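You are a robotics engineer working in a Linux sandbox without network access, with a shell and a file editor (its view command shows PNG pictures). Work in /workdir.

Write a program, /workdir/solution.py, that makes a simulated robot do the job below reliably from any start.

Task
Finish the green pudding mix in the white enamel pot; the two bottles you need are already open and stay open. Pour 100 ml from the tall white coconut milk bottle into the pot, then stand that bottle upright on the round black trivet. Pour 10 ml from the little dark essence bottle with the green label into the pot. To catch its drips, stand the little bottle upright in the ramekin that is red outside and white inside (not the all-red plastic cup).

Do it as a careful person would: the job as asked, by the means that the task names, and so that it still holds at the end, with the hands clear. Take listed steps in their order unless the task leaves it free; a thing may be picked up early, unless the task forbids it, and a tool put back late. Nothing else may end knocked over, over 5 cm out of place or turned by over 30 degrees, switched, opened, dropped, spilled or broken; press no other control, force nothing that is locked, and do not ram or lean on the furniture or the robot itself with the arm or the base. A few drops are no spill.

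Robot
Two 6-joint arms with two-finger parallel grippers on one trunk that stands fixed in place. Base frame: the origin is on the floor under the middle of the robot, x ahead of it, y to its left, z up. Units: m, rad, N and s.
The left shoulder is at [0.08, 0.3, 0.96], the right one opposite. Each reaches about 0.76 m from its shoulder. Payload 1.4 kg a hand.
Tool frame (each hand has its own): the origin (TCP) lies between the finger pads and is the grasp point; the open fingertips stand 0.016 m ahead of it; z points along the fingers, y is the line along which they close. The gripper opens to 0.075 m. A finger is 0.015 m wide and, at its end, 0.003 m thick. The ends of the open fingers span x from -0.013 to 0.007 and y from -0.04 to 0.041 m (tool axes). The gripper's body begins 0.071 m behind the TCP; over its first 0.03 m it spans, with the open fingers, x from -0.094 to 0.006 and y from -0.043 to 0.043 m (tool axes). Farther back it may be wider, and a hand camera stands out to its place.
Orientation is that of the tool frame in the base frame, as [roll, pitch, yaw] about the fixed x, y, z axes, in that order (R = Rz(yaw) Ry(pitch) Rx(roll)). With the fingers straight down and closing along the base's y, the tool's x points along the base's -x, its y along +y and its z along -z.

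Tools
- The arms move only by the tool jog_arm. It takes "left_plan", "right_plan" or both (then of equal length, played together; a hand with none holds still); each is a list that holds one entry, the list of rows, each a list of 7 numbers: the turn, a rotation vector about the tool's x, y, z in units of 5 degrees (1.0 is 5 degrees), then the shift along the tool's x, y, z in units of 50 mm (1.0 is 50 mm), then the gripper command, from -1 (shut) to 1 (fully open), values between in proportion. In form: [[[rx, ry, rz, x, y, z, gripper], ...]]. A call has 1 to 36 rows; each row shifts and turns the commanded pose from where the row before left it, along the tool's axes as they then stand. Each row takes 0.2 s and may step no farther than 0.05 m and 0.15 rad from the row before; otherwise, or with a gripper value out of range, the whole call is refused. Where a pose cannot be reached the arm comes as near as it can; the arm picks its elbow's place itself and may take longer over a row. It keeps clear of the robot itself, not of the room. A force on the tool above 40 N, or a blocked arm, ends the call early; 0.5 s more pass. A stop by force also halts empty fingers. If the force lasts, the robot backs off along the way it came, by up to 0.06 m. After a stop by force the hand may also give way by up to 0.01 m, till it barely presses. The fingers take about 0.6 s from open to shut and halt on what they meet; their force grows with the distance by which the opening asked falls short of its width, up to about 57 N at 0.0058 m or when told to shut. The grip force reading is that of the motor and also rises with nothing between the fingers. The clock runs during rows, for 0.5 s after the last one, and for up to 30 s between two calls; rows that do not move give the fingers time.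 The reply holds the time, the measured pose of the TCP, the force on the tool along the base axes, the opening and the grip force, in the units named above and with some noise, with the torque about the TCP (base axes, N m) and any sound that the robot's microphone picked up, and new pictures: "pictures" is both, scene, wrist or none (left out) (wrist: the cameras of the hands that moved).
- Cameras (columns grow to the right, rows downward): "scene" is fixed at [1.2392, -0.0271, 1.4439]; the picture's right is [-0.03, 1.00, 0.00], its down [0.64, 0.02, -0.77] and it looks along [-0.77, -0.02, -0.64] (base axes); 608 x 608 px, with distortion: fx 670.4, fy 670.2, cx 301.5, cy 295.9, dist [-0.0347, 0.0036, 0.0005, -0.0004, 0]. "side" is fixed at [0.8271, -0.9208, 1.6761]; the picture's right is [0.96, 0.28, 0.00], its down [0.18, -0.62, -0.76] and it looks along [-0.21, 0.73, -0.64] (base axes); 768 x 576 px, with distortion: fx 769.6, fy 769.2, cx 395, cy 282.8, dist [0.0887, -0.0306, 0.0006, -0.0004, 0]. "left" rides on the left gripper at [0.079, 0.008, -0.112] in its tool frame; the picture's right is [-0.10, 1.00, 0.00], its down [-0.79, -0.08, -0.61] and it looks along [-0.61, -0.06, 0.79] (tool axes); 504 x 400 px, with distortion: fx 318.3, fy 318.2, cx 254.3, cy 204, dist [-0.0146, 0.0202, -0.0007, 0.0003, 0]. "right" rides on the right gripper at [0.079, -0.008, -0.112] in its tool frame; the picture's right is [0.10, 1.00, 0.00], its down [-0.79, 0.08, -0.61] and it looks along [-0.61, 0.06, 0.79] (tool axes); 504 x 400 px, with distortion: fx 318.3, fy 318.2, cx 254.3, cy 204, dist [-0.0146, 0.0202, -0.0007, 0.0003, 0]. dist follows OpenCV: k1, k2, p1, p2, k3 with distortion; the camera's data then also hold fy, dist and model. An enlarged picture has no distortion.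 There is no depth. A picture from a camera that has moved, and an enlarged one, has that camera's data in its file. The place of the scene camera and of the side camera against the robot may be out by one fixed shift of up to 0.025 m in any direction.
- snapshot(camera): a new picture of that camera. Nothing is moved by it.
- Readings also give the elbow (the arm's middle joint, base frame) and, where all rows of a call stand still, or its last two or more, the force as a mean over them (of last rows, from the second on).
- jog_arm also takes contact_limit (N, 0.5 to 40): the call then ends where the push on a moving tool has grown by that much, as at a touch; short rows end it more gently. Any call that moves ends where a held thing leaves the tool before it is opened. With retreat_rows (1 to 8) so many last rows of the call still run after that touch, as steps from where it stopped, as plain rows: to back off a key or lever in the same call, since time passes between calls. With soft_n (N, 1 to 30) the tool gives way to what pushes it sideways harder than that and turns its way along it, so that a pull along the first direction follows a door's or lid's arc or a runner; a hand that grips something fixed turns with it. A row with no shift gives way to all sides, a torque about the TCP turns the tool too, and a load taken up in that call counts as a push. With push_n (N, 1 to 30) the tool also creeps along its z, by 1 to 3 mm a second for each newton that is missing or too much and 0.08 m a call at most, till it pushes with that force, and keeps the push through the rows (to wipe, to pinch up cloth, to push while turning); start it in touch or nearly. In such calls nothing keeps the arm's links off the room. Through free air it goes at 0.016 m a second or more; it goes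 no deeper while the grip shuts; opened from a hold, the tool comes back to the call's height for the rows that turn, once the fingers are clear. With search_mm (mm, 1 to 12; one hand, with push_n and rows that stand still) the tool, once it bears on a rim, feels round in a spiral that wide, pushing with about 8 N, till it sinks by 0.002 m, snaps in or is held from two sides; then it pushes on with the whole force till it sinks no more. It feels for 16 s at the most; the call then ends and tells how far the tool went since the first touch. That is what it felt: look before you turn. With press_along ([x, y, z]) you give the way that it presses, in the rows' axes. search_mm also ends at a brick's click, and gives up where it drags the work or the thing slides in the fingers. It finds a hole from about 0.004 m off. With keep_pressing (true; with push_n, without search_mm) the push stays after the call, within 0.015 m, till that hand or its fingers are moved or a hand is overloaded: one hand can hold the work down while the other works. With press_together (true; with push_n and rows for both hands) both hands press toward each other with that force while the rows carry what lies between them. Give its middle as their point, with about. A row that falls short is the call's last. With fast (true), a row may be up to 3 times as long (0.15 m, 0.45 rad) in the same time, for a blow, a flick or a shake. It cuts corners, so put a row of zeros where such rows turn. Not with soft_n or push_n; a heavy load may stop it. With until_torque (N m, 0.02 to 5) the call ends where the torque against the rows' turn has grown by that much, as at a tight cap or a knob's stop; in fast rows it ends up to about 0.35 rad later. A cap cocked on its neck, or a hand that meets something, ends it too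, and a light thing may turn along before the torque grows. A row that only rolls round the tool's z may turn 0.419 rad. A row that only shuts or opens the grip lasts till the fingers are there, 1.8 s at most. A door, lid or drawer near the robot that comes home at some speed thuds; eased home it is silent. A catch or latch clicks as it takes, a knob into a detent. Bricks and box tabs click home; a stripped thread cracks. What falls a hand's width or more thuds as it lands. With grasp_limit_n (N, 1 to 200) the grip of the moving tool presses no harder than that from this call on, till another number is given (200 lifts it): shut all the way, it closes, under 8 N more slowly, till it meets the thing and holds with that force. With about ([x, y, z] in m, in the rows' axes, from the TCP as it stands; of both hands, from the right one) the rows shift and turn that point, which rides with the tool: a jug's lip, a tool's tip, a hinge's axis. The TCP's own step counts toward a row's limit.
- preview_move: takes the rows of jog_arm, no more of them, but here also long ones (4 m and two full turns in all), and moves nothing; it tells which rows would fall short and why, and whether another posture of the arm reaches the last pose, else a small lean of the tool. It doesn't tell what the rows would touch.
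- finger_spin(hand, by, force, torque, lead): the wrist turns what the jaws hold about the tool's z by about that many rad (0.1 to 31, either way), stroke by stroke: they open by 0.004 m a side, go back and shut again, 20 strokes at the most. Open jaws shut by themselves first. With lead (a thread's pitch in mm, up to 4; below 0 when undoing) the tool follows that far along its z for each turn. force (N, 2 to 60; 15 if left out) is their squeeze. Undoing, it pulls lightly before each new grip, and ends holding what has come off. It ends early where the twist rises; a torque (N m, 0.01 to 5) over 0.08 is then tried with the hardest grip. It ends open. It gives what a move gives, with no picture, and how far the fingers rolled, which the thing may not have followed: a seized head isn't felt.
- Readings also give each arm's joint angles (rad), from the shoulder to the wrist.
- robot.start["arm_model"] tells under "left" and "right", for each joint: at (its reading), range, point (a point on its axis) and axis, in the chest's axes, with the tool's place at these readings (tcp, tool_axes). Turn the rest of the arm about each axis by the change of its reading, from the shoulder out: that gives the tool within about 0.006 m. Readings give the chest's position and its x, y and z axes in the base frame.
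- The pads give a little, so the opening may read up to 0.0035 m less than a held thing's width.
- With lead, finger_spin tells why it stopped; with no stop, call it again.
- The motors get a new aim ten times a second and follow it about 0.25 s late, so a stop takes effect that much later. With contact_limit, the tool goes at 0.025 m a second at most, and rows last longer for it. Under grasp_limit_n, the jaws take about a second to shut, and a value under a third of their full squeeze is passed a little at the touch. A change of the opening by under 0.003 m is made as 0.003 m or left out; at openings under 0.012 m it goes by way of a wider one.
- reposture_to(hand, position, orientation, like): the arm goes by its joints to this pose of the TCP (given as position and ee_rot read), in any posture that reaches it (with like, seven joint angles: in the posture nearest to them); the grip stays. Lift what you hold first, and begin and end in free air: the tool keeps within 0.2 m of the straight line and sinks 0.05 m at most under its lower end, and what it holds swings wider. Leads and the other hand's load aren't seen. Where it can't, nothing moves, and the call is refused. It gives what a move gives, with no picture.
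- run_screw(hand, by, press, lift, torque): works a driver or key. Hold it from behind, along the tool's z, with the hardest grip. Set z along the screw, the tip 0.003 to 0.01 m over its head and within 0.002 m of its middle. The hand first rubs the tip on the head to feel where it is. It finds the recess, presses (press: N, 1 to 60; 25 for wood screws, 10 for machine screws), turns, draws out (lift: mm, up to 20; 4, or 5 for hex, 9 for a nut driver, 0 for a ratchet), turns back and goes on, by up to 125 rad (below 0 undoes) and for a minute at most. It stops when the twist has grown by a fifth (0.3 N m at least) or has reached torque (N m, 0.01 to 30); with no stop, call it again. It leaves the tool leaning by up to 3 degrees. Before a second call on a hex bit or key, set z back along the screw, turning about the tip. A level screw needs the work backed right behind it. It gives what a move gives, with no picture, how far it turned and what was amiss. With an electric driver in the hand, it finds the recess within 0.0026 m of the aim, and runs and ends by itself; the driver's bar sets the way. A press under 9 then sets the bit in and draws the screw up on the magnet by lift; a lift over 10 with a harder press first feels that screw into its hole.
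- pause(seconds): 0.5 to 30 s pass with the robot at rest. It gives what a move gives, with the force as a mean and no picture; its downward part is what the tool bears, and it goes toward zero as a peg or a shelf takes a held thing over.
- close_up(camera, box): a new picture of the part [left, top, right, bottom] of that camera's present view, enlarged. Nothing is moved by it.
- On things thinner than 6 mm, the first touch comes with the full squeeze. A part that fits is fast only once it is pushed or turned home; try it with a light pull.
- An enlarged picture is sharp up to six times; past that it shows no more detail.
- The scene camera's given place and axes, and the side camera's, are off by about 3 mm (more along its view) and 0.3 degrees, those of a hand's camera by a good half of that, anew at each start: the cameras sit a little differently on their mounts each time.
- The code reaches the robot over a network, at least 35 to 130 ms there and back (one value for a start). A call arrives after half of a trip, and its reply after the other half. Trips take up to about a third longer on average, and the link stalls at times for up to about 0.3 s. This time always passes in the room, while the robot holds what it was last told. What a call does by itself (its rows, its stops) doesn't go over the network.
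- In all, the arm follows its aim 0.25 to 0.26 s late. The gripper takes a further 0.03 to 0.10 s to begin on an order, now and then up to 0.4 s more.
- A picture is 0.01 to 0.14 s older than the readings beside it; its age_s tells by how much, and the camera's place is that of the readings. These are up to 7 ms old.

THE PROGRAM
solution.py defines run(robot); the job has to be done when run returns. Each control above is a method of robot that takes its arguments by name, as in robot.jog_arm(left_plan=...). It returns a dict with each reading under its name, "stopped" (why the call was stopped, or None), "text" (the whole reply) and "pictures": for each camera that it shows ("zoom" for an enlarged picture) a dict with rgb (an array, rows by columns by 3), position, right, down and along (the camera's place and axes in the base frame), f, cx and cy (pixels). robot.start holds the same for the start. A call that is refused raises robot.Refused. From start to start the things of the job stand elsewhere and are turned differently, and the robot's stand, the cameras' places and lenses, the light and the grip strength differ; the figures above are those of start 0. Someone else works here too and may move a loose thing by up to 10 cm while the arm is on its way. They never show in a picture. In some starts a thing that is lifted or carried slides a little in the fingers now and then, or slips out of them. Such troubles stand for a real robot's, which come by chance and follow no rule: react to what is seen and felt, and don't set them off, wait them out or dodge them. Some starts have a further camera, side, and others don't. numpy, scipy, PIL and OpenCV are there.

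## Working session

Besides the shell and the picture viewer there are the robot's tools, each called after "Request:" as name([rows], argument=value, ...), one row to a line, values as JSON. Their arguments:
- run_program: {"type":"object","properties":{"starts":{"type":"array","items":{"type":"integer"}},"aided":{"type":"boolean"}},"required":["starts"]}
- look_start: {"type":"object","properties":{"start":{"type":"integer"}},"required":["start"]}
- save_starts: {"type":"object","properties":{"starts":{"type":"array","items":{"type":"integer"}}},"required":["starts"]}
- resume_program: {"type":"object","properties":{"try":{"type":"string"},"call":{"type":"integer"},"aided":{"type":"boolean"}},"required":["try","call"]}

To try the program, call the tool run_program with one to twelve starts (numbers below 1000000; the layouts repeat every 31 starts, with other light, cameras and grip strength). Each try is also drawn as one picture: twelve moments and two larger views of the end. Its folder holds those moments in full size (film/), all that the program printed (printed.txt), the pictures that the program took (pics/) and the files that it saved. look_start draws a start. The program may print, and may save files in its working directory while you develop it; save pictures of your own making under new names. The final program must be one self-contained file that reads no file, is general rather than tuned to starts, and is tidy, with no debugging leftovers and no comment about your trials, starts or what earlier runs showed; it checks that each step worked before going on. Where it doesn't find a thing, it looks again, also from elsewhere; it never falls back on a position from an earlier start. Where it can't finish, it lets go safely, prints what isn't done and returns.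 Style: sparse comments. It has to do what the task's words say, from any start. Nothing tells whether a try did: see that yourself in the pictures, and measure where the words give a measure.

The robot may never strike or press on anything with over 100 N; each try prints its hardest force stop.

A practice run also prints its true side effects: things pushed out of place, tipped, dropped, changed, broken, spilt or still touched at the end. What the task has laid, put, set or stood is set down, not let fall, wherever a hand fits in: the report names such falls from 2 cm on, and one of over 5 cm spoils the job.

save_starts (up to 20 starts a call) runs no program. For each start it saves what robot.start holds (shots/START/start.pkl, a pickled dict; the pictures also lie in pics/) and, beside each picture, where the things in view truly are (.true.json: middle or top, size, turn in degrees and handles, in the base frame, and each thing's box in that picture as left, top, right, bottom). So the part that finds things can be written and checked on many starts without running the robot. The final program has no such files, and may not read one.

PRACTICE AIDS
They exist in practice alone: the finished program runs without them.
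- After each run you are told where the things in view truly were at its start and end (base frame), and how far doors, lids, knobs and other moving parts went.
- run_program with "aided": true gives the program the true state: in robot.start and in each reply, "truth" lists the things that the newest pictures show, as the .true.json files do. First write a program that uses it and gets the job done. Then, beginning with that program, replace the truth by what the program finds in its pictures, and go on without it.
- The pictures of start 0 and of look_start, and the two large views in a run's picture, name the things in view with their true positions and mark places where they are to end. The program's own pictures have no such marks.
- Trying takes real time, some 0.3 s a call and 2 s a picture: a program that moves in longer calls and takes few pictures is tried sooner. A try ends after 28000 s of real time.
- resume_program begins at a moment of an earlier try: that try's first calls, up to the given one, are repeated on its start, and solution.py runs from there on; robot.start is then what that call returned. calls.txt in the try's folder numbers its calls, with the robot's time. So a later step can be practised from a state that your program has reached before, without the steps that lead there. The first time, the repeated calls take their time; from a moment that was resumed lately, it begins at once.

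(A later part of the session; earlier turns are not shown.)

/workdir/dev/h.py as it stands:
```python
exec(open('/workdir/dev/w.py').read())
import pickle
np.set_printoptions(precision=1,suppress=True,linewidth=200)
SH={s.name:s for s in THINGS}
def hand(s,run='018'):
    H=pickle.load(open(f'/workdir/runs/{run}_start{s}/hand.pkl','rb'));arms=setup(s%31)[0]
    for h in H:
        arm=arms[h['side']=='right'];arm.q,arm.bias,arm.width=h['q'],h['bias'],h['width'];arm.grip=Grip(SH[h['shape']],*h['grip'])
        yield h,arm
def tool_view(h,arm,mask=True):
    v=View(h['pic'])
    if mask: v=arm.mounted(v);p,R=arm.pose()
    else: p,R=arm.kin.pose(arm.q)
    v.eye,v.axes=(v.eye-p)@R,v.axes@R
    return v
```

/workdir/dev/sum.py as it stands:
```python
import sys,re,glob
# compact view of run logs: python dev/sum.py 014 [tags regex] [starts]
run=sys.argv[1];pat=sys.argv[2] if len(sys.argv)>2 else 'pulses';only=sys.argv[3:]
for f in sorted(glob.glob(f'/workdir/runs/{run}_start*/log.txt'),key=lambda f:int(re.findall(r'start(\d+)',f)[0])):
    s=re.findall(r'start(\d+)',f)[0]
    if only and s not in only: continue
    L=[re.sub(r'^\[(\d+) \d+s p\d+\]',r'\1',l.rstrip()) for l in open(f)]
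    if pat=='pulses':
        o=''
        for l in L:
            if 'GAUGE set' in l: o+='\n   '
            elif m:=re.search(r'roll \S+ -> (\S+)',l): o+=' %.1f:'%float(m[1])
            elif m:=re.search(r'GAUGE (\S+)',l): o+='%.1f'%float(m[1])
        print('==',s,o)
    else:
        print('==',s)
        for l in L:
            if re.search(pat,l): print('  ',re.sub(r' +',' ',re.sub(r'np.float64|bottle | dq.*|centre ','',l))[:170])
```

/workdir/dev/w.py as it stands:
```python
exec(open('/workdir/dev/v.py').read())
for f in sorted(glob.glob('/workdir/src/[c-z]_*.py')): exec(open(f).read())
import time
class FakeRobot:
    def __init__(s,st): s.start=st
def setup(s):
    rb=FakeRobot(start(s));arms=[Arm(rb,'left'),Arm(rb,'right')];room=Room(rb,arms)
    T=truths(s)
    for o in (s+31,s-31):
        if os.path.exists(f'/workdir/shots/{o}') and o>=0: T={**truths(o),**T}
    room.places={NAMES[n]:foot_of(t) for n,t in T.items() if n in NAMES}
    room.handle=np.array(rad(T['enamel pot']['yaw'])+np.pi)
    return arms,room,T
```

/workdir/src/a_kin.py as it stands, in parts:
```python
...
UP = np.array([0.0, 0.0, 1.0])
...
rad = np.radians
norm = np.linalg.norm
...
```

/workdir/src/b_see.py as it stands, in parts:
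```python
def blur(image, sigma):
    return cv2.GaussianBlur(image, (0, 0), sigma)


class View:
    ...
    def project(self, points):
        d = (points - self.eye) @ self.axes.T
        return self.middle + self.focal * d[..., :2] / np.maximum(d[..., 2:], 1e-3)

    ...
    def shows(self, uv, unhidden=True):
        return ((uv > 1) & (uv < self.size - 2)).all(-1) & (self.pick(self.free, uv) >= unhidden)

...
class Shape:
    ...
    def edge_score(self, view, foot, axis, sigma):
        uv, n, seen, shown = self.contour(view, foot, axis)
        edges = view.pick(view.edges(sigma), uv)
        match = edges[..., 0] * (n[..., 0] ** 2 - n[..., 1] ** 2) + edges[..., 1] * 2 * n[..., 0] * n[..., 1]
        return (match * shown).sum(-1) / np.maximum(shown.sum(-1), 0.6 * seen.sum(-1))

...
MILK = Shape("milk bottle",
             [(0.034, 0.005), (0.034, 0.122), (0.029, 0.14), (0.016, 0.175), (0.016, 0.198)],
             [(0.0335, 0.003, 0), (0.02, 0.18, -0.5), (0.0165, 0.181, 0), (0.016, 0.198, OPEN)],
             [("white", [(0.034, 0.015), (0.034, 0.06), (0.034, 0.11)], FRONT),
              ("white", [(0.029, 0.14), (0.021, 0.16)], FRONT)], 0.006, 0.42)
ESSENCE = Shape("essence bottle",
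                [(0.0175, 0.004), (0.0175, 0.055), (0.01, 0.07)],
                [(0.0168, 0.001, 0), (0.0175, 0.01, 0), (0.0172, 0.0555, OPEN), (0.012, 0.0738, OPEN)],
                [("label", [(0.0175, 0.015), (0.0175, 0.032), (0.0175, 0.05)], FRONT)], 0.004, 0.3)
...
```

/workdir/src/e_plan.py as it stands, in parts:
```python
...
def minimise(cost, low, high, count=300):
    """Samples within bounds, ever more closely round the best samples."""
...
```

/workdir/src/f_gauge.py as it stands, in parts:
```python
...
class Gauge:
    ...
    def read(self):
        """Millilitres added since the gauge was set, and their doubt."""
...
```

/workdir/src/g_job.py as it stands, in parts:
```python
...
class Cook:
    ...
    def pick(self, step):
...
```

View /workdir/dev/m.png

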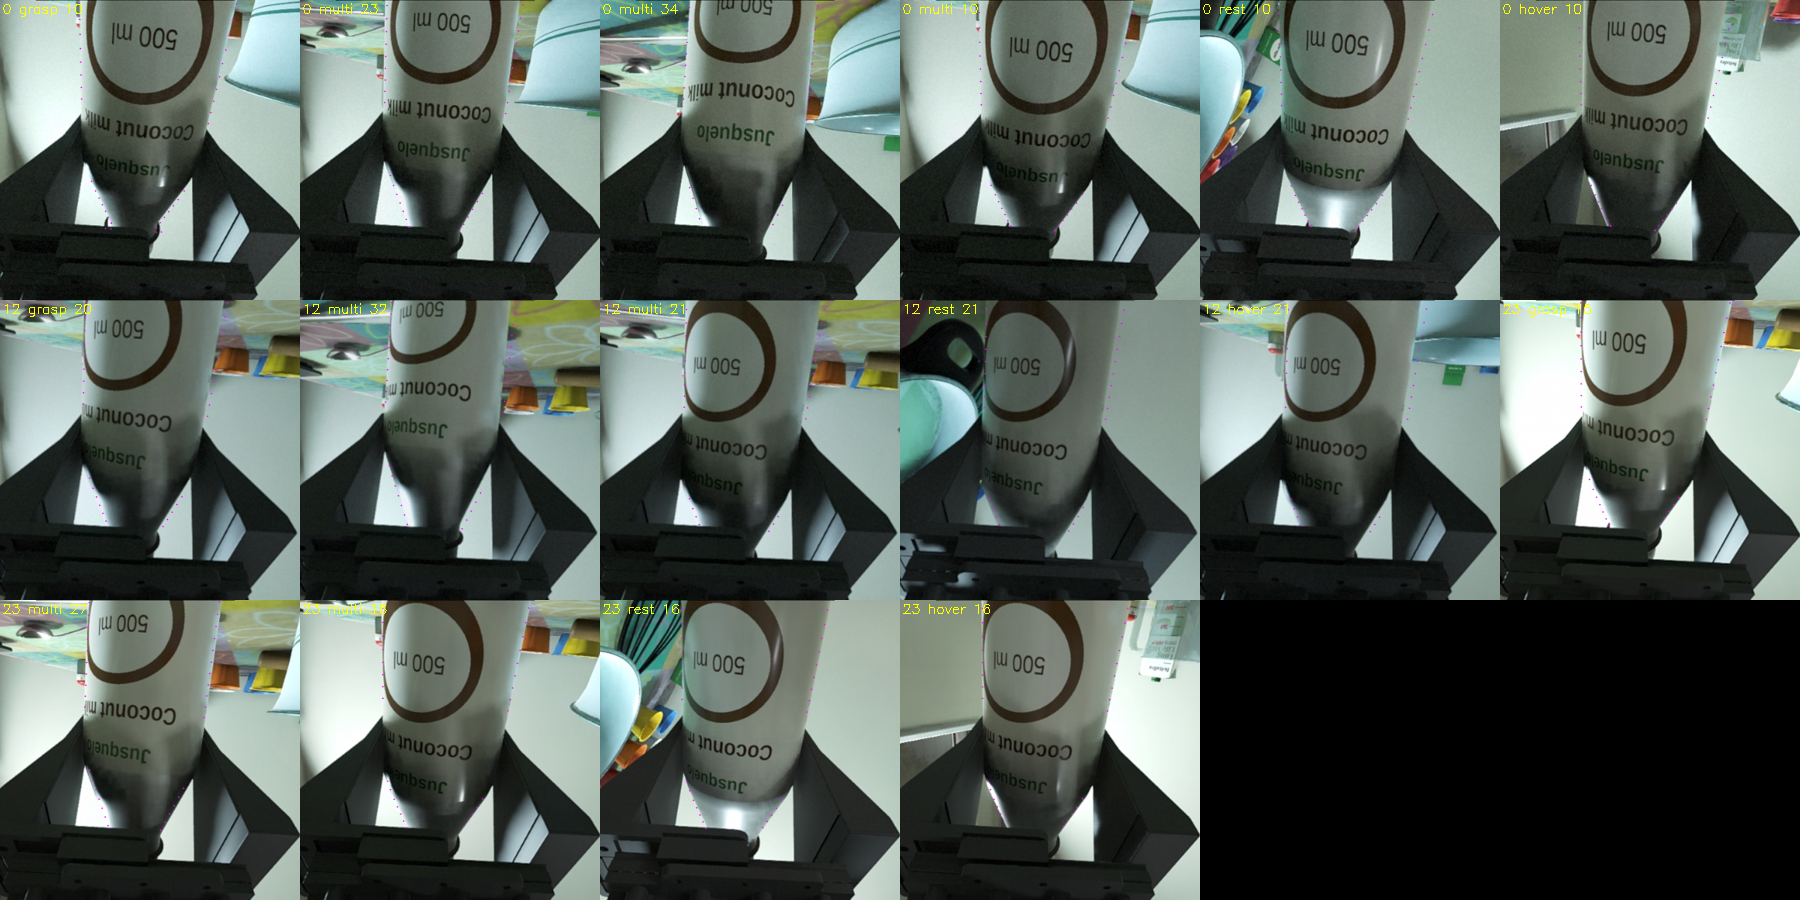

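```bash
cd /workdir && cat > dev/t3.py <<'EOF'
exec(open('/workdir/dev/h.py').read())
def moved(g,x):
    # x[...,3]: dip, height, ahead
    dip=x[...,0];axis=-np.stack([np.cos(dip),0*dip,np.sin(dip)],-1)
    return UP*x[...,2:3]-x[...,1:2]*axis,axis
def pts(sh,x,ang,z):
    foot,axis=moved(None,x);front=np.cross(axis,[0,1,0])*-1
    r=np.interp(z,*sh.outline.T[::-1])
    return foot[...,None,:]+z[:,None]*axis[...,None,:]+(r*np.cos(ang))[:,None]*front[...,None,:]+(r*np.sin(ang))[:,None]*np.array([0,1,0])
def feat(v,s):
    l=v.log.mean(2);return np.clip(blur(l,s)-blur(l,3*s),-0.08,0.08)
class Ph:
    def __init__(s,v,g):
        s.sh=g.shape;s.x=np.array(g[1:]);p=g.shape.radius/22
        z=np.arange(0.002,(0.12 if g.shape is MILK else 0.058),p);a=rad(np.arange(-54,55,3))
        s.ang,s.z=(m.ravel() for m in np.meshgrid(a,z))
        uv=v.project(pts(s.sh,s.x,s.ang,s.z));s.sig=2.2 if g.shape is MILK else 1.2
        ref=v.pick(feat(v,s.sig),uv)*v.shows(uv)
        k=np.argsort(-np.abs(ref))[:700];s.ang,s.z,s.ref=s.ang[k],s.z[k],ref[k]
    def fit(s,v):
        f=feat(v,s.sig)
        def cost(x):
            uv=v.project(pts(s.sh,x,s.ang,s.z));a=v.pick(f,uv)*v.shows(uv)
            return -(a@s.ref)/np.sqrt((a*a).sum(-1)+1e-9)/norm(s.ref)
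        x,c=minimise(cost,s.x-[.2,.015,.01],s.x+[.5,.025,.01],600)
        return x,-c
def edge(v,g):
    x0=np.array([*g[1:],0])
    def cost(x):
        foot,axis=moved(None,x);return -g.shape.edge_score(v,foot+x[:,3:]*[0,1,0],axis,1.0)
    x,c=minimise(cost,x0-[.2,.015,.01,.003],x0+[.5,.025,.01,.003],600)
    return x[:3],-c
U=np.array([57.3,1000,1000])
for s in map(int,sys.argv[2:]):
    ph=None
    for h,arm in hand(s):
        g=arm.grip
        if g.shape is not (MILK if sys.argv[1]=='m' else ESSENCE): continue
        v=tool_view(h,arm)
        if h['tag']=='grasp': ph=Ph(v,g);g0=g
        t=time.time();a,c=ph.fit(v);t=time.time()-t
        b,e=edge(v,g0)
        print(s,'%-6s'%h['tag'],np.array(g[1:])*U,'photo',a*U,'%.2f'%c,' edge',b*U,'%.2f'%e,'true tilt',h['truth']['tilt'] if h['tag']=='hover' else '','t%.1f'%t)
        if h['tag']=='multi': ph2=Ph(v,g)
        if h['tag']=='lifted': ph=ph2
EOF
python dev/t3.py e 0 12 23; python dev/t3.py m 0 12
```

```text
0 grasp  [31.  39.7 10.8] photo [31.5 40.  10.5] 1.00  edge [32.7 38.9 11.3] 0.64 true tilt  t0.4
0 multi  [43.2 43.  14.9] photo [45.5 52.4 20.8] 0.69  edge [45.  43.5 15. ] 0.58 true tilt  t0.4
0 multi  [54.7 45.1  6.1] photo [52.6 64.2  6.2] 0.67  edge [56.3 47.4  5.8] 0.62 true tilt  t0.4
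0 multi  [32.  29.1 14.2] photo [33.8 25.7 18.9] 0.82  edge [31.1 29.6 13.2] 0.60 true tilt  t0.3
0 lifted [32.  29.1 14.2] photo [24.9 44.9 20.4] 0.80  edge [29.9 46.7 15.3] 0.65 true tilt  t0.3
0 rest   [32.  29.1 14.2] photo [21.8 46.1 18.5] 0.79  edge [31.9 46.6 15.6] 0.71 true tilt  t0.3
0 pulse  [32.  29.1 14.2] photo [26.1 48.8 16.2] 0.76  edge [31.5 47.1 15.5] 0.71 true tilt  t0.3
0 pulse  [32.  29.1 14.2] photo [25.6 48.1 17. ] 0.77  edge [31.6 47.3 14.7] 0.72 true tilt  t0.4
0 pulse  [32.  29.1 14.2] photo [26.9 48.8 16.3] 0.76  edge [31.1 47.3 14.6] 0.71 true tilt  t0.3
0 pulse  [32.  29.1 14.2] photo [23.  46.5 18.7] 0.77  edge [30.9 46.9 15.3] 0.68 true tilt  t0.3
0 pulse  [32.  29.1 14.2] photo [26.9 48.9 16.4] 0.77  edge [30.7 47.2 14.8] 0.69 true tilt  t0.3
0 pulse  [32.  29.1 14.2] photo [23.4 46.7 17.7] 0.77  edge [31.3 46.4 15.5] 0.69 true tilt  t0.3
0 pulse  [32.  29.1 14.2] photo [28.8 50.4 13.6] 0.74  edge [30.8 46.9 15.5] 0.69 true tilt  t0.4
0 pulse  [32.  29.1 14.2] photo [22.7 46.6 18.1] 0.77  edge [30.9 47.  15.2] 0.67 true tilt  t0.3
0 hover  [32.  29.1 14.2] photo [24.1 53.8 12.7] 0.91  edge [30.3 51.1 15. ] 0.68 true tilt 6 t0.3
12 grasp  [30.2 45.2  8.8] photo [30.3 45.4  8.3] 1.00  edge [39.1 50.3 -1.1] 0.56 true tilt  t0.3
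12 multi  [41.9 50.6 10.7] photo [31.5 43.3  7.1] 0.62  edge [44.9 52.4  9.9] 0.51 true tilt  t0.3
12 multi  [54.  48.1  4.1] photo [54.6 62.1 18.8] 0.55  edge [58.3 48.6  9. ] 0.52 true tilt  t0.4
12 multi  [30.2 44.2  8.8] photo [33.9 44.5  7.2] 0.97  edge [39.7 48.  -0.8] 0.56 true tilt  t0.3
12 lifted [30.2 44.2  8.8] photo [34.2 44.1  8.2] 0.97  edge [40.  43.6  4.9] 0.56 true tilt  t0.3
12 rest   [30.2 44.2  8.8] photo [29.9 43.5  9.4] 0.94  edge [40.1 42.7  6.6] 0.58 true tilt  t0.3
12 pulse  [30.2 44.2  8.8] photo [31.  43.6  9.8] 0.93  edge [40.2 43.6  4.9] 0.58 true tilt  t0.3
12 pulse  [30.2 44.2  8.8] photo [29.7 42.8 11.2] 0.93  edge [39.9 43.2  6.3] 0.60 true tilt  t0.4
12 pulse  [30.2 44.2  8.8] photo [29.7 43.6  9.4] 0.93  edge [39.9 43.7  5.6] 0.60 true tilt  t0.3
12 pulse  [30.2 44.2  8.8] photo [30.  43.9  9.2] 0.93  edge [39.9 43.5  5.7] 0.60 true tilt  t0.3
12 pulse  [30.2 44.2  8.8] photo [29.7 43.2 10.3] 0.92  edge [40.2 43.3  5.9] 0.59 true tilt  t0.3
12 pulse  [30.2 44.2  8.8] photo [30.8 43.4  9.7] 0.92  edge [39.9 43.1  5.8] 0.59 true tilt  t0.3
12 pulse  [30.2 44.2  8.8] photo [29.4 43.1 10.3] 0.93  edge [36.2 47.1  1.1] 0.61 true tilt  t0.4
12 pulse  [30.2 44.2  8.8] photo [30.7 43.6  9.5] 0.92  edge [35.8 46.9  1.2] 0.62 true tilt  t0.3
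12 pulse  [30.2 44.2  8.8] photo [29.7 43.1  9.9] 0.92  edge [35.3 46.6  1.6] 0.61 true tilt  t0.3
12 hover  [30.2 44.2  8.8] photo [28.4 44.1  8. ] 0.98  edge [39.9 43.9  4.9] 0.64 true tilt 2 t0.3
23 grasp  [34.  45.6  9.8] photo [35.5 46.3  9.4] 1.00  edge [36.4 48.3  5.2] 0.48 true tilt  t0.3
23 multi  [46.1 48.  13.2] photo [44.6 54.6 19.7] 0.64  edge [46.7 52.4  5.1] 0.56 true tilt  t0.3
23 multi  [57.9 50.8  4.9] photo [54.1 63.4 19.6] 0.48  edge [56.9 55.5 -0.2] 0.56 true tilt  t0.3
23 multi  [34.1 44.3 10.5] photo [35.6 45.   9.9] 0.96  edge [34.2 49.8 19.8] 0.48 true tilt  t0.3
23 grasp  [33.8 46.5  7.6] photo [34.2 46.7  7.3] 1.00  edge [36.4 48.2  3.3] 0.57 true tilt  t0.3
23 lifted [33.8 46.5  7.6] photo [33.3 46.5  7.7] 0.98  edge [38.7 45.7  7.6] 0.64 true tilt  t0.3
23 rest   [33.8 46.5  7.6] photo [28.6 44.4 11.3] 0.42  edge [38.5 44.6  8.2] 0.55 true tilt  t0.4
23 pulse  [33.8 46.5  7.6] photo [28.7 44.6 11.5] 0.39  edge [38.5 45.5  6.8] 0.55 true tilt  t0.3
23 pulse  [33.8 46.5  7.6] photo [27.8 44.1 11.7] 0.40  edge [38.6 44.5  8.3] 0.54 true tilt  t0.3
23 pulse  [33.8 46.5  7.6] photo [29.6 45.  11. ] 0.42  edge [38.6 48.7  1.6] 0.55 true tilt  t0.3
23 pulse  [33.8 46.5  7.6] photo [28.1 43.6 12.5] 0.40  edge [38.4 49.   1. ] 0.53 true tilt  t0.3
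23 pulse  [33.8 46.5  7.6] photo [30.5 44.7 12.3] 0.41  edge [38.6 48.6  1.8] 0.54 true tilt  t0.4
23 pulse  [33.8 46.5  7.6] photo [28.1 44.4 12. ] 0.41  edge [38.6 49.2  1.2] 0.53 true tilt  t0.3
23 pulse  [33.8 46.5  7.6] photo [30.1 45.2 10.7] 0.36  edge [33.8 47.4  5. ] 0.53 true tilt  t0.3
23 pulse  [33.8 46.5  7.6] photo [33.  45.7 12.2] 0.43  edge [38.5 48.8  2. ] 0.55 true tilt  t0.3
23 pulse  [33.8 46.5  7.6] photo [29.7 45.4 10.2] 0.38  edge [38.6 49.3  1.2] 0.56 true tilt  t0.3
23 hover  [33.8 46.5  7.6] photo [29.4 51.  13.4] 0.42  edge [36.9 50.9  6.6] 0.61 true tilt 3 t0.4
0 grasp  [ 10.1 113.2   2.8] photo [  9.5 112.8   3.2] 1.00  edge [  5.8 101.   12.8] 0.46 true tilt  t0.3
0 multi  [ 22.6 113.5   6.3] photo [ 23.9 129.9  12.8] 0.50  edge [ 23.3 131.1  12.8] 0.39 true tilt  t0.3
0 multi  [ 33.8 117.1  -0.9] photo [  7.2 134.6  12.8] 0.46  edge [ 33.6 113.2   8.1] 0.32 true tilt  t0.3
0 multi  [ 10.2 109.7   3.6] photo [ 11.4 105.3   6.3] 0.96  edge [ 8.7 99.3 12.6] 0.44 true tilt  t0.4
0 lifted [ 10.2 109.7   3.6] photo [ 13.3 106.5   5.9] 0.91  edge [ 8.4 98.8 12.4] 0.44 true tilt  t0.3
0 rest   [ 10.2 109.7   3.6] photo [ 12.1 111.6  12.1] 0.62  edge [ 8.6 98.2 11.6] 0.32 true tilt  t0.3
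0 pulse  [ 10.2 109.7   3.6] photo [ 19.8 118.   13.6] 0.48  edge [ 19.9 130.7   5.4] 0.34 true tilt  t0.3
0 pulse  [ 10.2 109.7   3.6] photo [ 18.  118.1  13.6] 0.48  edge [ 14.5 105.3   8.9] 0.34 true tilt  t0.3
0 pulse  [ 10.2 109.7   3.6] photo [ 19.7 118.   13.2] 0.47  edge [12.1 98.9 12.2] 0.33 true tilt  t0.4
0 pulse  [ 10.2 109.7   3.6] photo [ 16.2 116.5  13.6] 0.51  edge [ 14.2 104.4   9.5] 0.34 true tilt  t0.3
0 pulse  [ 10.2 109.7   3.6] photo [ 26.5 126.6  12.2] 0.45  edge [ 16.6 103.1  11. ] 0.36 true tilt  t0.3
0 hover  [ 10.2 109.7   3.6] photo [ 26.5 125.7  13.6] 0.46  edge [ 14.1 100.6  12.8] 0.42 true tilt 7 t0.3
12 grasp  [ 20.  114.1   2.5] photo [ 20.  114.    2.6] 1.00  edge [ 17.  121.5  10. ] 0.36 true tilt  t0.3
12 multi  [ 32.1 118.2   6.2] photo [ 33.4 139.   12.4] 0.68  edge [ 37.6 124.7   7. ] 0.35 true tilt  t0.3
12 multi  [21.3 99.7  4.6] photo [30.4 99.1  1.8] 0.96  edge [ 23.5 128.9   7.9] 0.31 true tilt  t0.3
12 lifted [21.3 99.7  4.6] photo [29.7 99.1  1.1] 0.96  edge [ 19.9 120.1  11.3] 0.32 true tilt  t0.3
12 rest   [21.3 99.7  4.6] photo [20.3 99.2  4.8] 0.91  edge [ 24.5 126.    8.1] 0.35 true tilt  t0.3
12 pulse  [21.3 99.7  4.6] photo [20.5 98.7  5.3] 0.91  edge [ 30.5 133.4   4. ] 0.36 true tilt  t0.3
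12 pulse  [21.3 99.7  4.6] photo [ 21.9 100.4   3.9] 0.91  edge [ 31.6 133.5   4.2] 0.35 true tilt  t0.4
12 pulse  [21.3 99.7  4.6] photo [21.5 99.7  4.9] 0.91  edge [ 19.8 122.7  11.8] 0.36 true tilt  t0.3
12 pulse  [21.3 99.7  4.6] photo [ 22.6 101.    3.1] 0.91  edge [ 23.  125.   11.3] 0.35 true tilt  t0.3
12 hover  [21.3 99.7  4.6] photo [22.1 99.2  7.3] 0.96  edge [ 24.8 130.3   8.7] 0.40 true tilt 0 t0.3
```

```bash
cd /workdir && cat > dev/t4.py <<'EOF'
exec(open('/workdir/dev/h.py').read())
L=[];lab=[]
for s,tags in ((0,(0,2,5)),(12,(0,5)),(23,(6,)),(13,(0,5))):
    hs=[(tool_view(h,arm),arm.grip,h['tag']) for h,arm in hand(s) if arm.grip.shape is ESSENCE]
    for i in tags:
        v,g,t=hs[i]
        L.append((255*(v.rgb[50:310,180:340]/255)**.7).astype(np.uint8));lab.append('%d %s'%(s,t))
L=[cv2.resize(l,None,fx=2.5,fy=2.5,interpolation=cv2.INTER_CUBIC) for l in L]
Image.fromarray(np.vstack([np.hstack(L[:4]),np.hstack(L[4:])])).save('dev/m.png')
EOF
python dev/t4.py; python dev/sum.py 018 'grasp (True|False)|choose' 0 1 10 23
```

```text
== 0
   14 choose right 10.0
   24 grasp True ((10.1), array([113.2, 2.8]))
   144 choose right 30.0
   159 grasp True ((31.0), array([39.7, 10.8]))
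== 1
   14 choose right 15.0
   28 grasp True ((14.9), array([114.1, 2.4]))
   144 choose right 34.0
   155 grasp True ((34.1), array([46.9, 7.2]))
== 10
   14 choose right 10.0
   30 grasp True ((9.3), array([114.4, 3.1]))
   131 choose left 34.0
   141 grasp True ((34.1), array([45.1, 8.1]))
== 23
   14 choose right 15.0
   25 grasp True ((15.0), array([113.3, 2.5]))
   138 choose left 34.0
   150 grasp True ((33.9), array([45.6, 9.8]))
   178 choose left 34.0
   192 grasp True ((33.8), array([46.5, 7.6]))
```

View /workdir/dev/m.png

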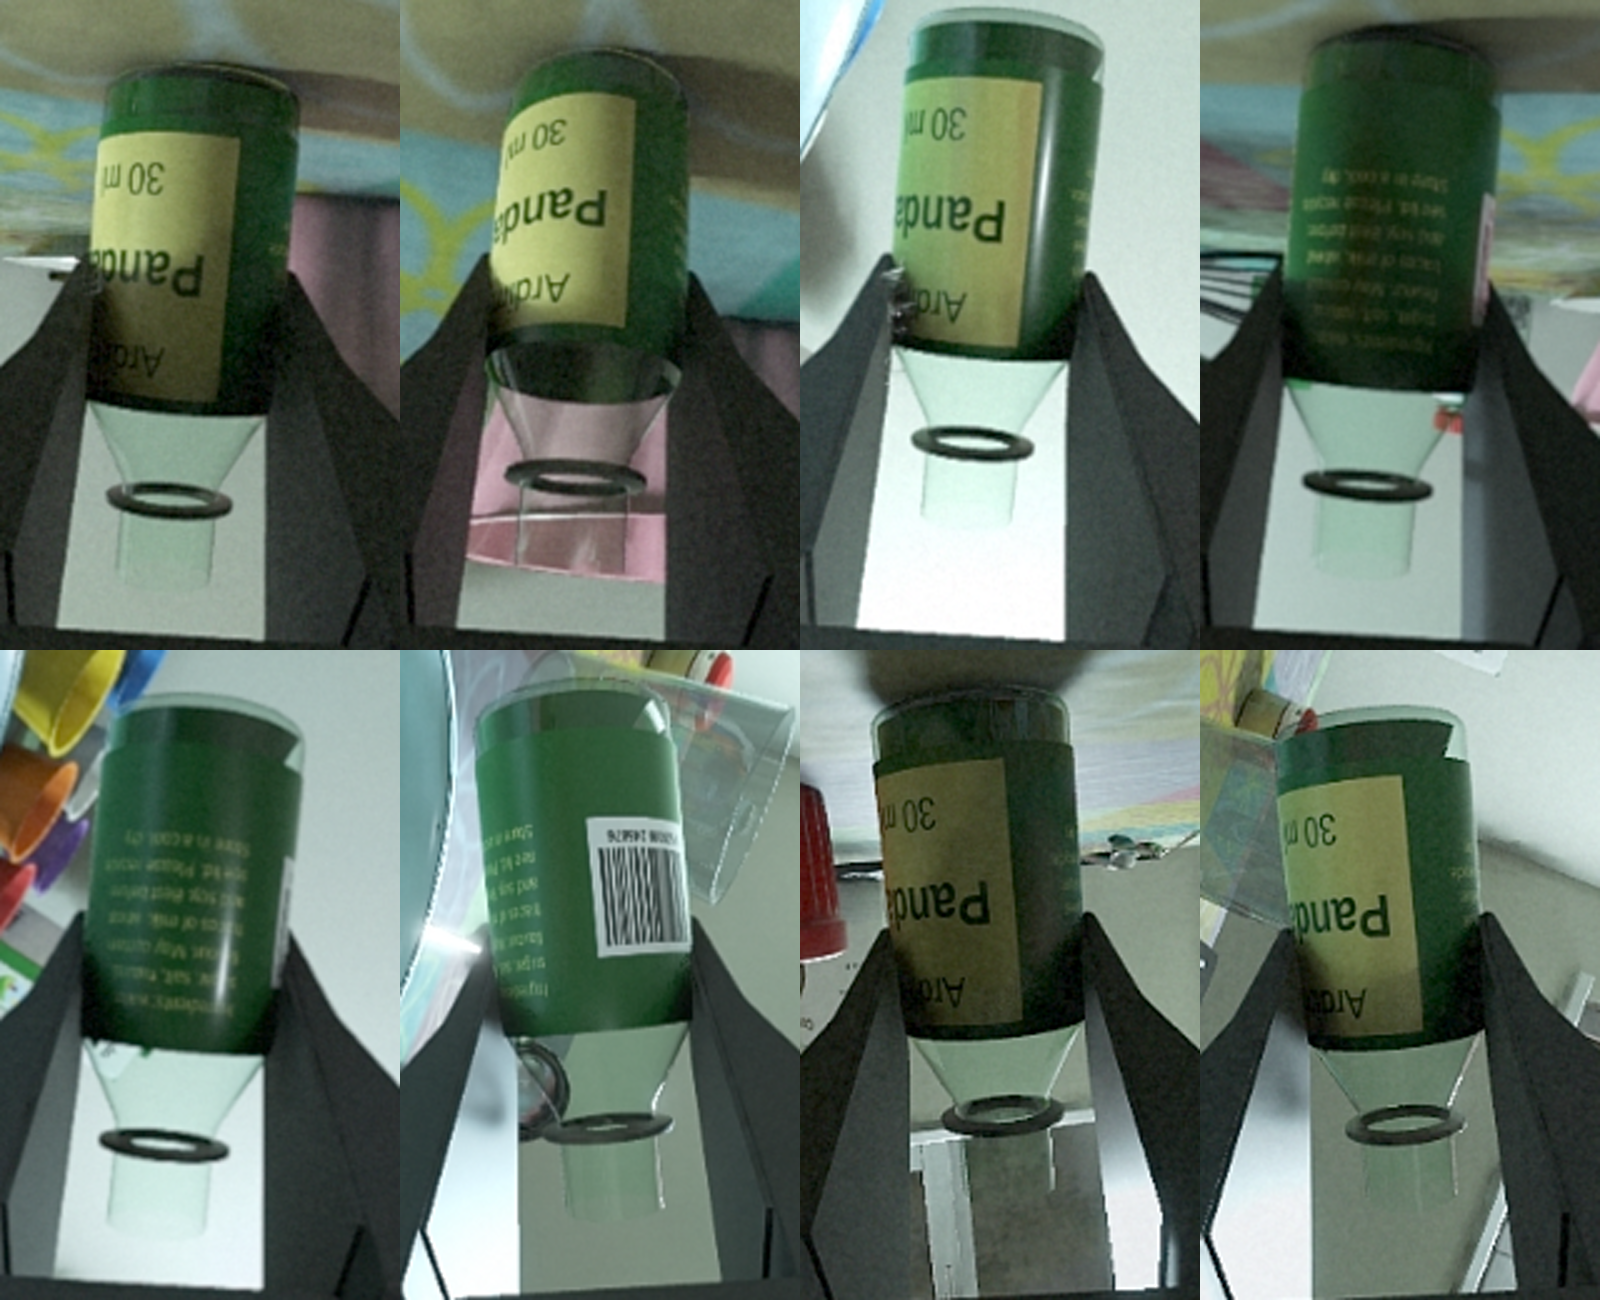

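```bash
cd /workdir && sed -n '/^\[14[4-9] /,/^\[183 /p' runs/018_start0/log.txt | grep -v 'cand\|find\|window' | cut -c1-230 | head -40; echo; sed -n '/^\[16[5-9] /,/^\[178 /p' runs/018_start23/log.txt | grep -v 'cand\|window' | cut -c1-200 | head -14
```

```text
[144 137s p105]   inspect essence bottle {'scene': ('0.40', [-1.9, 5.2, 0.1]), 'side': ('0.71', [-4.8, 6.3, -0.7])}
[144 137s p105] refine essence bottle err [-4.1  6.   0. ]
[144 137s p105] choose right 30.0
[145 146s p105]   follow r {} lag 9.1 p [0.329 0.105 0.915] err [0.6 1.  2.5] dq [  0.7   0.3 -11.   10.3   1.1  -1.8] trim [ -0.6   5.5   7.2 -10.3   3.3   0.9] q3 1.84
[148 149s p108] look essence bottle True score 0.59 tool [ 41.3   5.5 161.1] err [-2.  13.2  9.3] bias [ 0.3  1.  -0.3]
[148 149s p108] align essence bottle [-2.  13.2  9.3]
[149 151s p108]   follow r {'pace': 0.7} lag 8.7 p [0.346 0.135 0.842] err [-2.1 -1.6 -0.2] dq [  3.9  -5.9  14.6 -11.4   7.   -0.3] trim [-4.5 11.3 -7.5  1.1 -3.7  0.9] q3 2.08
[150 152s p109] look essence bottle True score 0.52 tool [38.5 -1.2 74.4] err [-2.7  9.9 11. ] bias [ 0.5  0.9 -0.2]
[151 154s p109]   follow r {'pace': 0.7} lag 6.9 p [0.37  0.166 0.822] err [1.7 0.  0.8] dq [-2.3  0.2 -5.6  5.8  1.2  0.8] trim [-2.2 11.1 -1.8 -4.8 -4.8  0.2] q3 1.88
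[152 154s p110] look essence bottle True score 0.55 tool [41.6  2.6 30.5] err [-3.9 10.2 10.5] bias [ 0.2  1.  -0.4]
[153 156s p110]   follow r {'pace': 0.7} lag 9.2 p [0.368 0.166 0.82 ] err [ 0.5 -0.2 -1. ] dq [-1.8  2.9 -2.3  1.3 -3.5 -2.8] trim [-0.4  8.2  0.4 -6.1 -1.3  2.9] q3 1.89
[154 157s p111] look essence bottle True score 0.51 tool [39.2  2.7 30.3] err [-5.9 11.  10.2] bias [-0.1  1.1 -0.6]
[155 158s p111]   follow r {'pace': 0.7} lag 1.5 p [0.365 0.166 0.818] err [-0.5 -1.4 -2.6] dq [-1.2  2.7  2.7  1.1 -1.   2.5] trim [ 0.8  8.2 -2.3 -7.2 -0.3  0.4] q3 1.90
[156 159s p111]   follow r {} lag 2.6 p [0.366 0.168 0.821] err [0.8 0.8 0.7] dq [ -0.6   2.    1.4 -11.9  -0.    1.4] trim [ 1.4  8.2 -2.3  4.7 -0.3  0.4] q3 1.90
[157 160s p112] look essence bottle True score 0.51 tool [40.8  0.7 29.4] err [-6.6 11.1 11. ] bias [-0.4  1.1 -0.8]
[157 160s p112] align essence bottle [-6.6 11.1 11. ]
[158 161s p112]   follow r {'pace': 0.4} lag 1.9 p [0.364 0.167 0.818] err [-0.8 -0.6 -2.8] dq [ 0.2  4.5 -1.1  4.2 -0.7  2.6] trim [ 1.2  3.7 -2.3  0.5  0.4 -2.2] q3 1.90
[159 163s p112] opening 0.0 0.0333
[159 163s p112] grasp True (np.float64(31.0), array([39.7, 10.8]))
[160 163s p113] held grasp essence bottle centre err(tool) [  3.4 -12.8  -3.8] tilt 0 0.1 w 0.0333
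[163 165s p115] opening 0.075 0.0749
[164 167s p115]   follow r {'pace': 0.5} lag 3.3 p [0.361 0.165 0.824] err [-1.3  0.2 -0.2] dq [ 2.2 -1.   1.3  1.3  0.2 -0.2] trim [ 1.2  4.7 -3.6 -0.8  0.4 -2.2] q3 1.67
[165 169s p115] opening 0.0 0.0333
[168 170s p117] opening 0.075 0.0746
[169 172s p117]   follow r {'pace': 0.5} lag 6.0 p [0.366 0.171 0.821] err [0.1 1.1 2.8] dq [ 0.8 -3.9 -2.4  1.6 -0.7 -2.4] trim [ 1.2  8.6 -1.2 -2.4  1.1 -2.2] q3 1.33
[170 174s p117] opening 0.0 0.0333
[173 176s p119] opening 0.075 0.0749
[174 179s p119]   follow r {'pace': 0.5} lag 5.0 p [0.361 0.163 0.807] err [-1.5 -2.7 -9.6] dq [ 1.4 16.5 -0.4  5.1  5.4 -2. ] trim [ 1.2  8.6 -0.8 -7.5  1.1 -2.2] q3 1.90
[175 180s p119]   follow r {} lag 5.7 p [0.361 0.163 0.807] err [-1.8 -2.4 -9.3] dq [ 2.9 16.1  0.8  2.3  7.9 -1.8] trim [ 1.2  8.6 -1.7 -9.8  1.1 -2.2] q3 1.90
[176 181s p119]   follow r {} lag 7.4 p [0.361 0.163 0.807] err [-1.8 -2.1 -8.8] dq [ 2.9 15.5  1.2  0.5  6.9 -1.9] trim [  1.2   8.6  -1.7 -10.3   1.1  -2.2] q3 1.90
[177 183s p119] opening 0.0 0.0333
[180 186s p121]   follow r {'pace': 0.3, 'mass': 0.08} lag 11.2 p [0.35  0.147 0.888] err [ 0.4  1.  -4.9] dq [  1.7  14.2  -0.7 -11.5   3.1  -4.2] trim [-0.5 -5.6 -1.7  1.2 -2.  -2.2] q3 1.94
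[180 186s p121] weigh 0.081 [-0.5 -5.6 -1.6  1.4 -2.  -2.2]
[181 186s p122] held lifted essence bottle centre err(tool) [ 20.4 -10.4   7.4] tilt 5 0.6 w 0.0333
[185 186s p126] pour plan [ 0.519  1.317  0.696 -0.326  1.461  1.059] cost 0.43 hidden 0.10 mouth [-31.1   2.9 184.7]
[186 191s p126]   follow r {} lag 2.8 p [0.686 0.124 0.941] err [-0.2  1.3 13.9] dq [  1.  -17.7  -3.    1.8  -3.   -2.5] trim [-1.5 12.1  1.4 -0.4  1.   0.4] q3 0.69
[187 192s p126]   follow r {} lag 6.1 p [0.686 0.123 0.928] err [-0.  -0.1  1.2] dq [ 0.4 -4.   5.2 -2.9  3.   2.3] trim [-2.  16.1  1.4 -0.4  1.  -1.9] q3 0.70
[190 194s p128]   follow r {} lag 3.3 p [0.685 0.125 0.93 ] err [ 0.2 -0.9 -5.3] dq [-0.4  4.2  4.2  0.6  3.9 -0.8] trim [-1.6 11.9  1.4 -0.4  1.  -1.1] q3 0.70
[191 195s p128]   follow r {'free': False} lag 3.5 p [0.686 0.122 0.922] err [-0.3 -0.9 -5.1] dq [-0.3  2.   9.5 -4.1  2.1  0. ] trim [-1.6 11.9  1.4 -0.4  1.  -1.1] q3 0.71
[197 195s p134] GAUGE set 5

[165 166s p116]   follow l {'pace': 0.5} lag 3.7 p [0.391 0.135 0.816] err [ 0.2  0.4 -0.4] dq [ 2.5 -0.8 -4.  10.2  8.2  0.4] trim [ 0.9  2.2  1.3 -9.1 -4.2 -0. ] q3 2.68
[166 167s p116] opening 0.0 0.0342
[170 172s p118] opening 0.075 0.075
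[171 174s p118]   follow l {'pace': 0.4} lag 3.0 p [0.341 0.157 0.928] err [ 0.4 -1.7 -0. ] dq [  2.1   2.5   5.2 -15.8  -4.7  -2.8] trim [-1.2 -0.2 -3.9  6.7 -4.2 -0. ] q3 2.68
[172 175s p118]   follow l {} lag 6.4 p [0.312 0.173 0.97 ] err [-1.4  1.5 -1.6] dq [-10.1  -6.9   6.9   2.6 -14.4  -6.1] trim [  8.9   6.6 -10.8   4.   10.2   6.1] q3 2.60
[172 175s p118] recovered left
[174 175s p120] find ramekin True [ 0.34  -0.029  0.76 ] err [-1.8 -5.5  0. ]
[176 175s p122] find essence bottle True [0.364 0.144 0.76 ] err [-0.6 -6.7  0. ]
[178 175s p124]   inspect essence bottle {'scene': ('0.49', [-0.2, -5.1, -1.0]), 'side': ('0.53', [0.3, -8.3, 0.8])}
```

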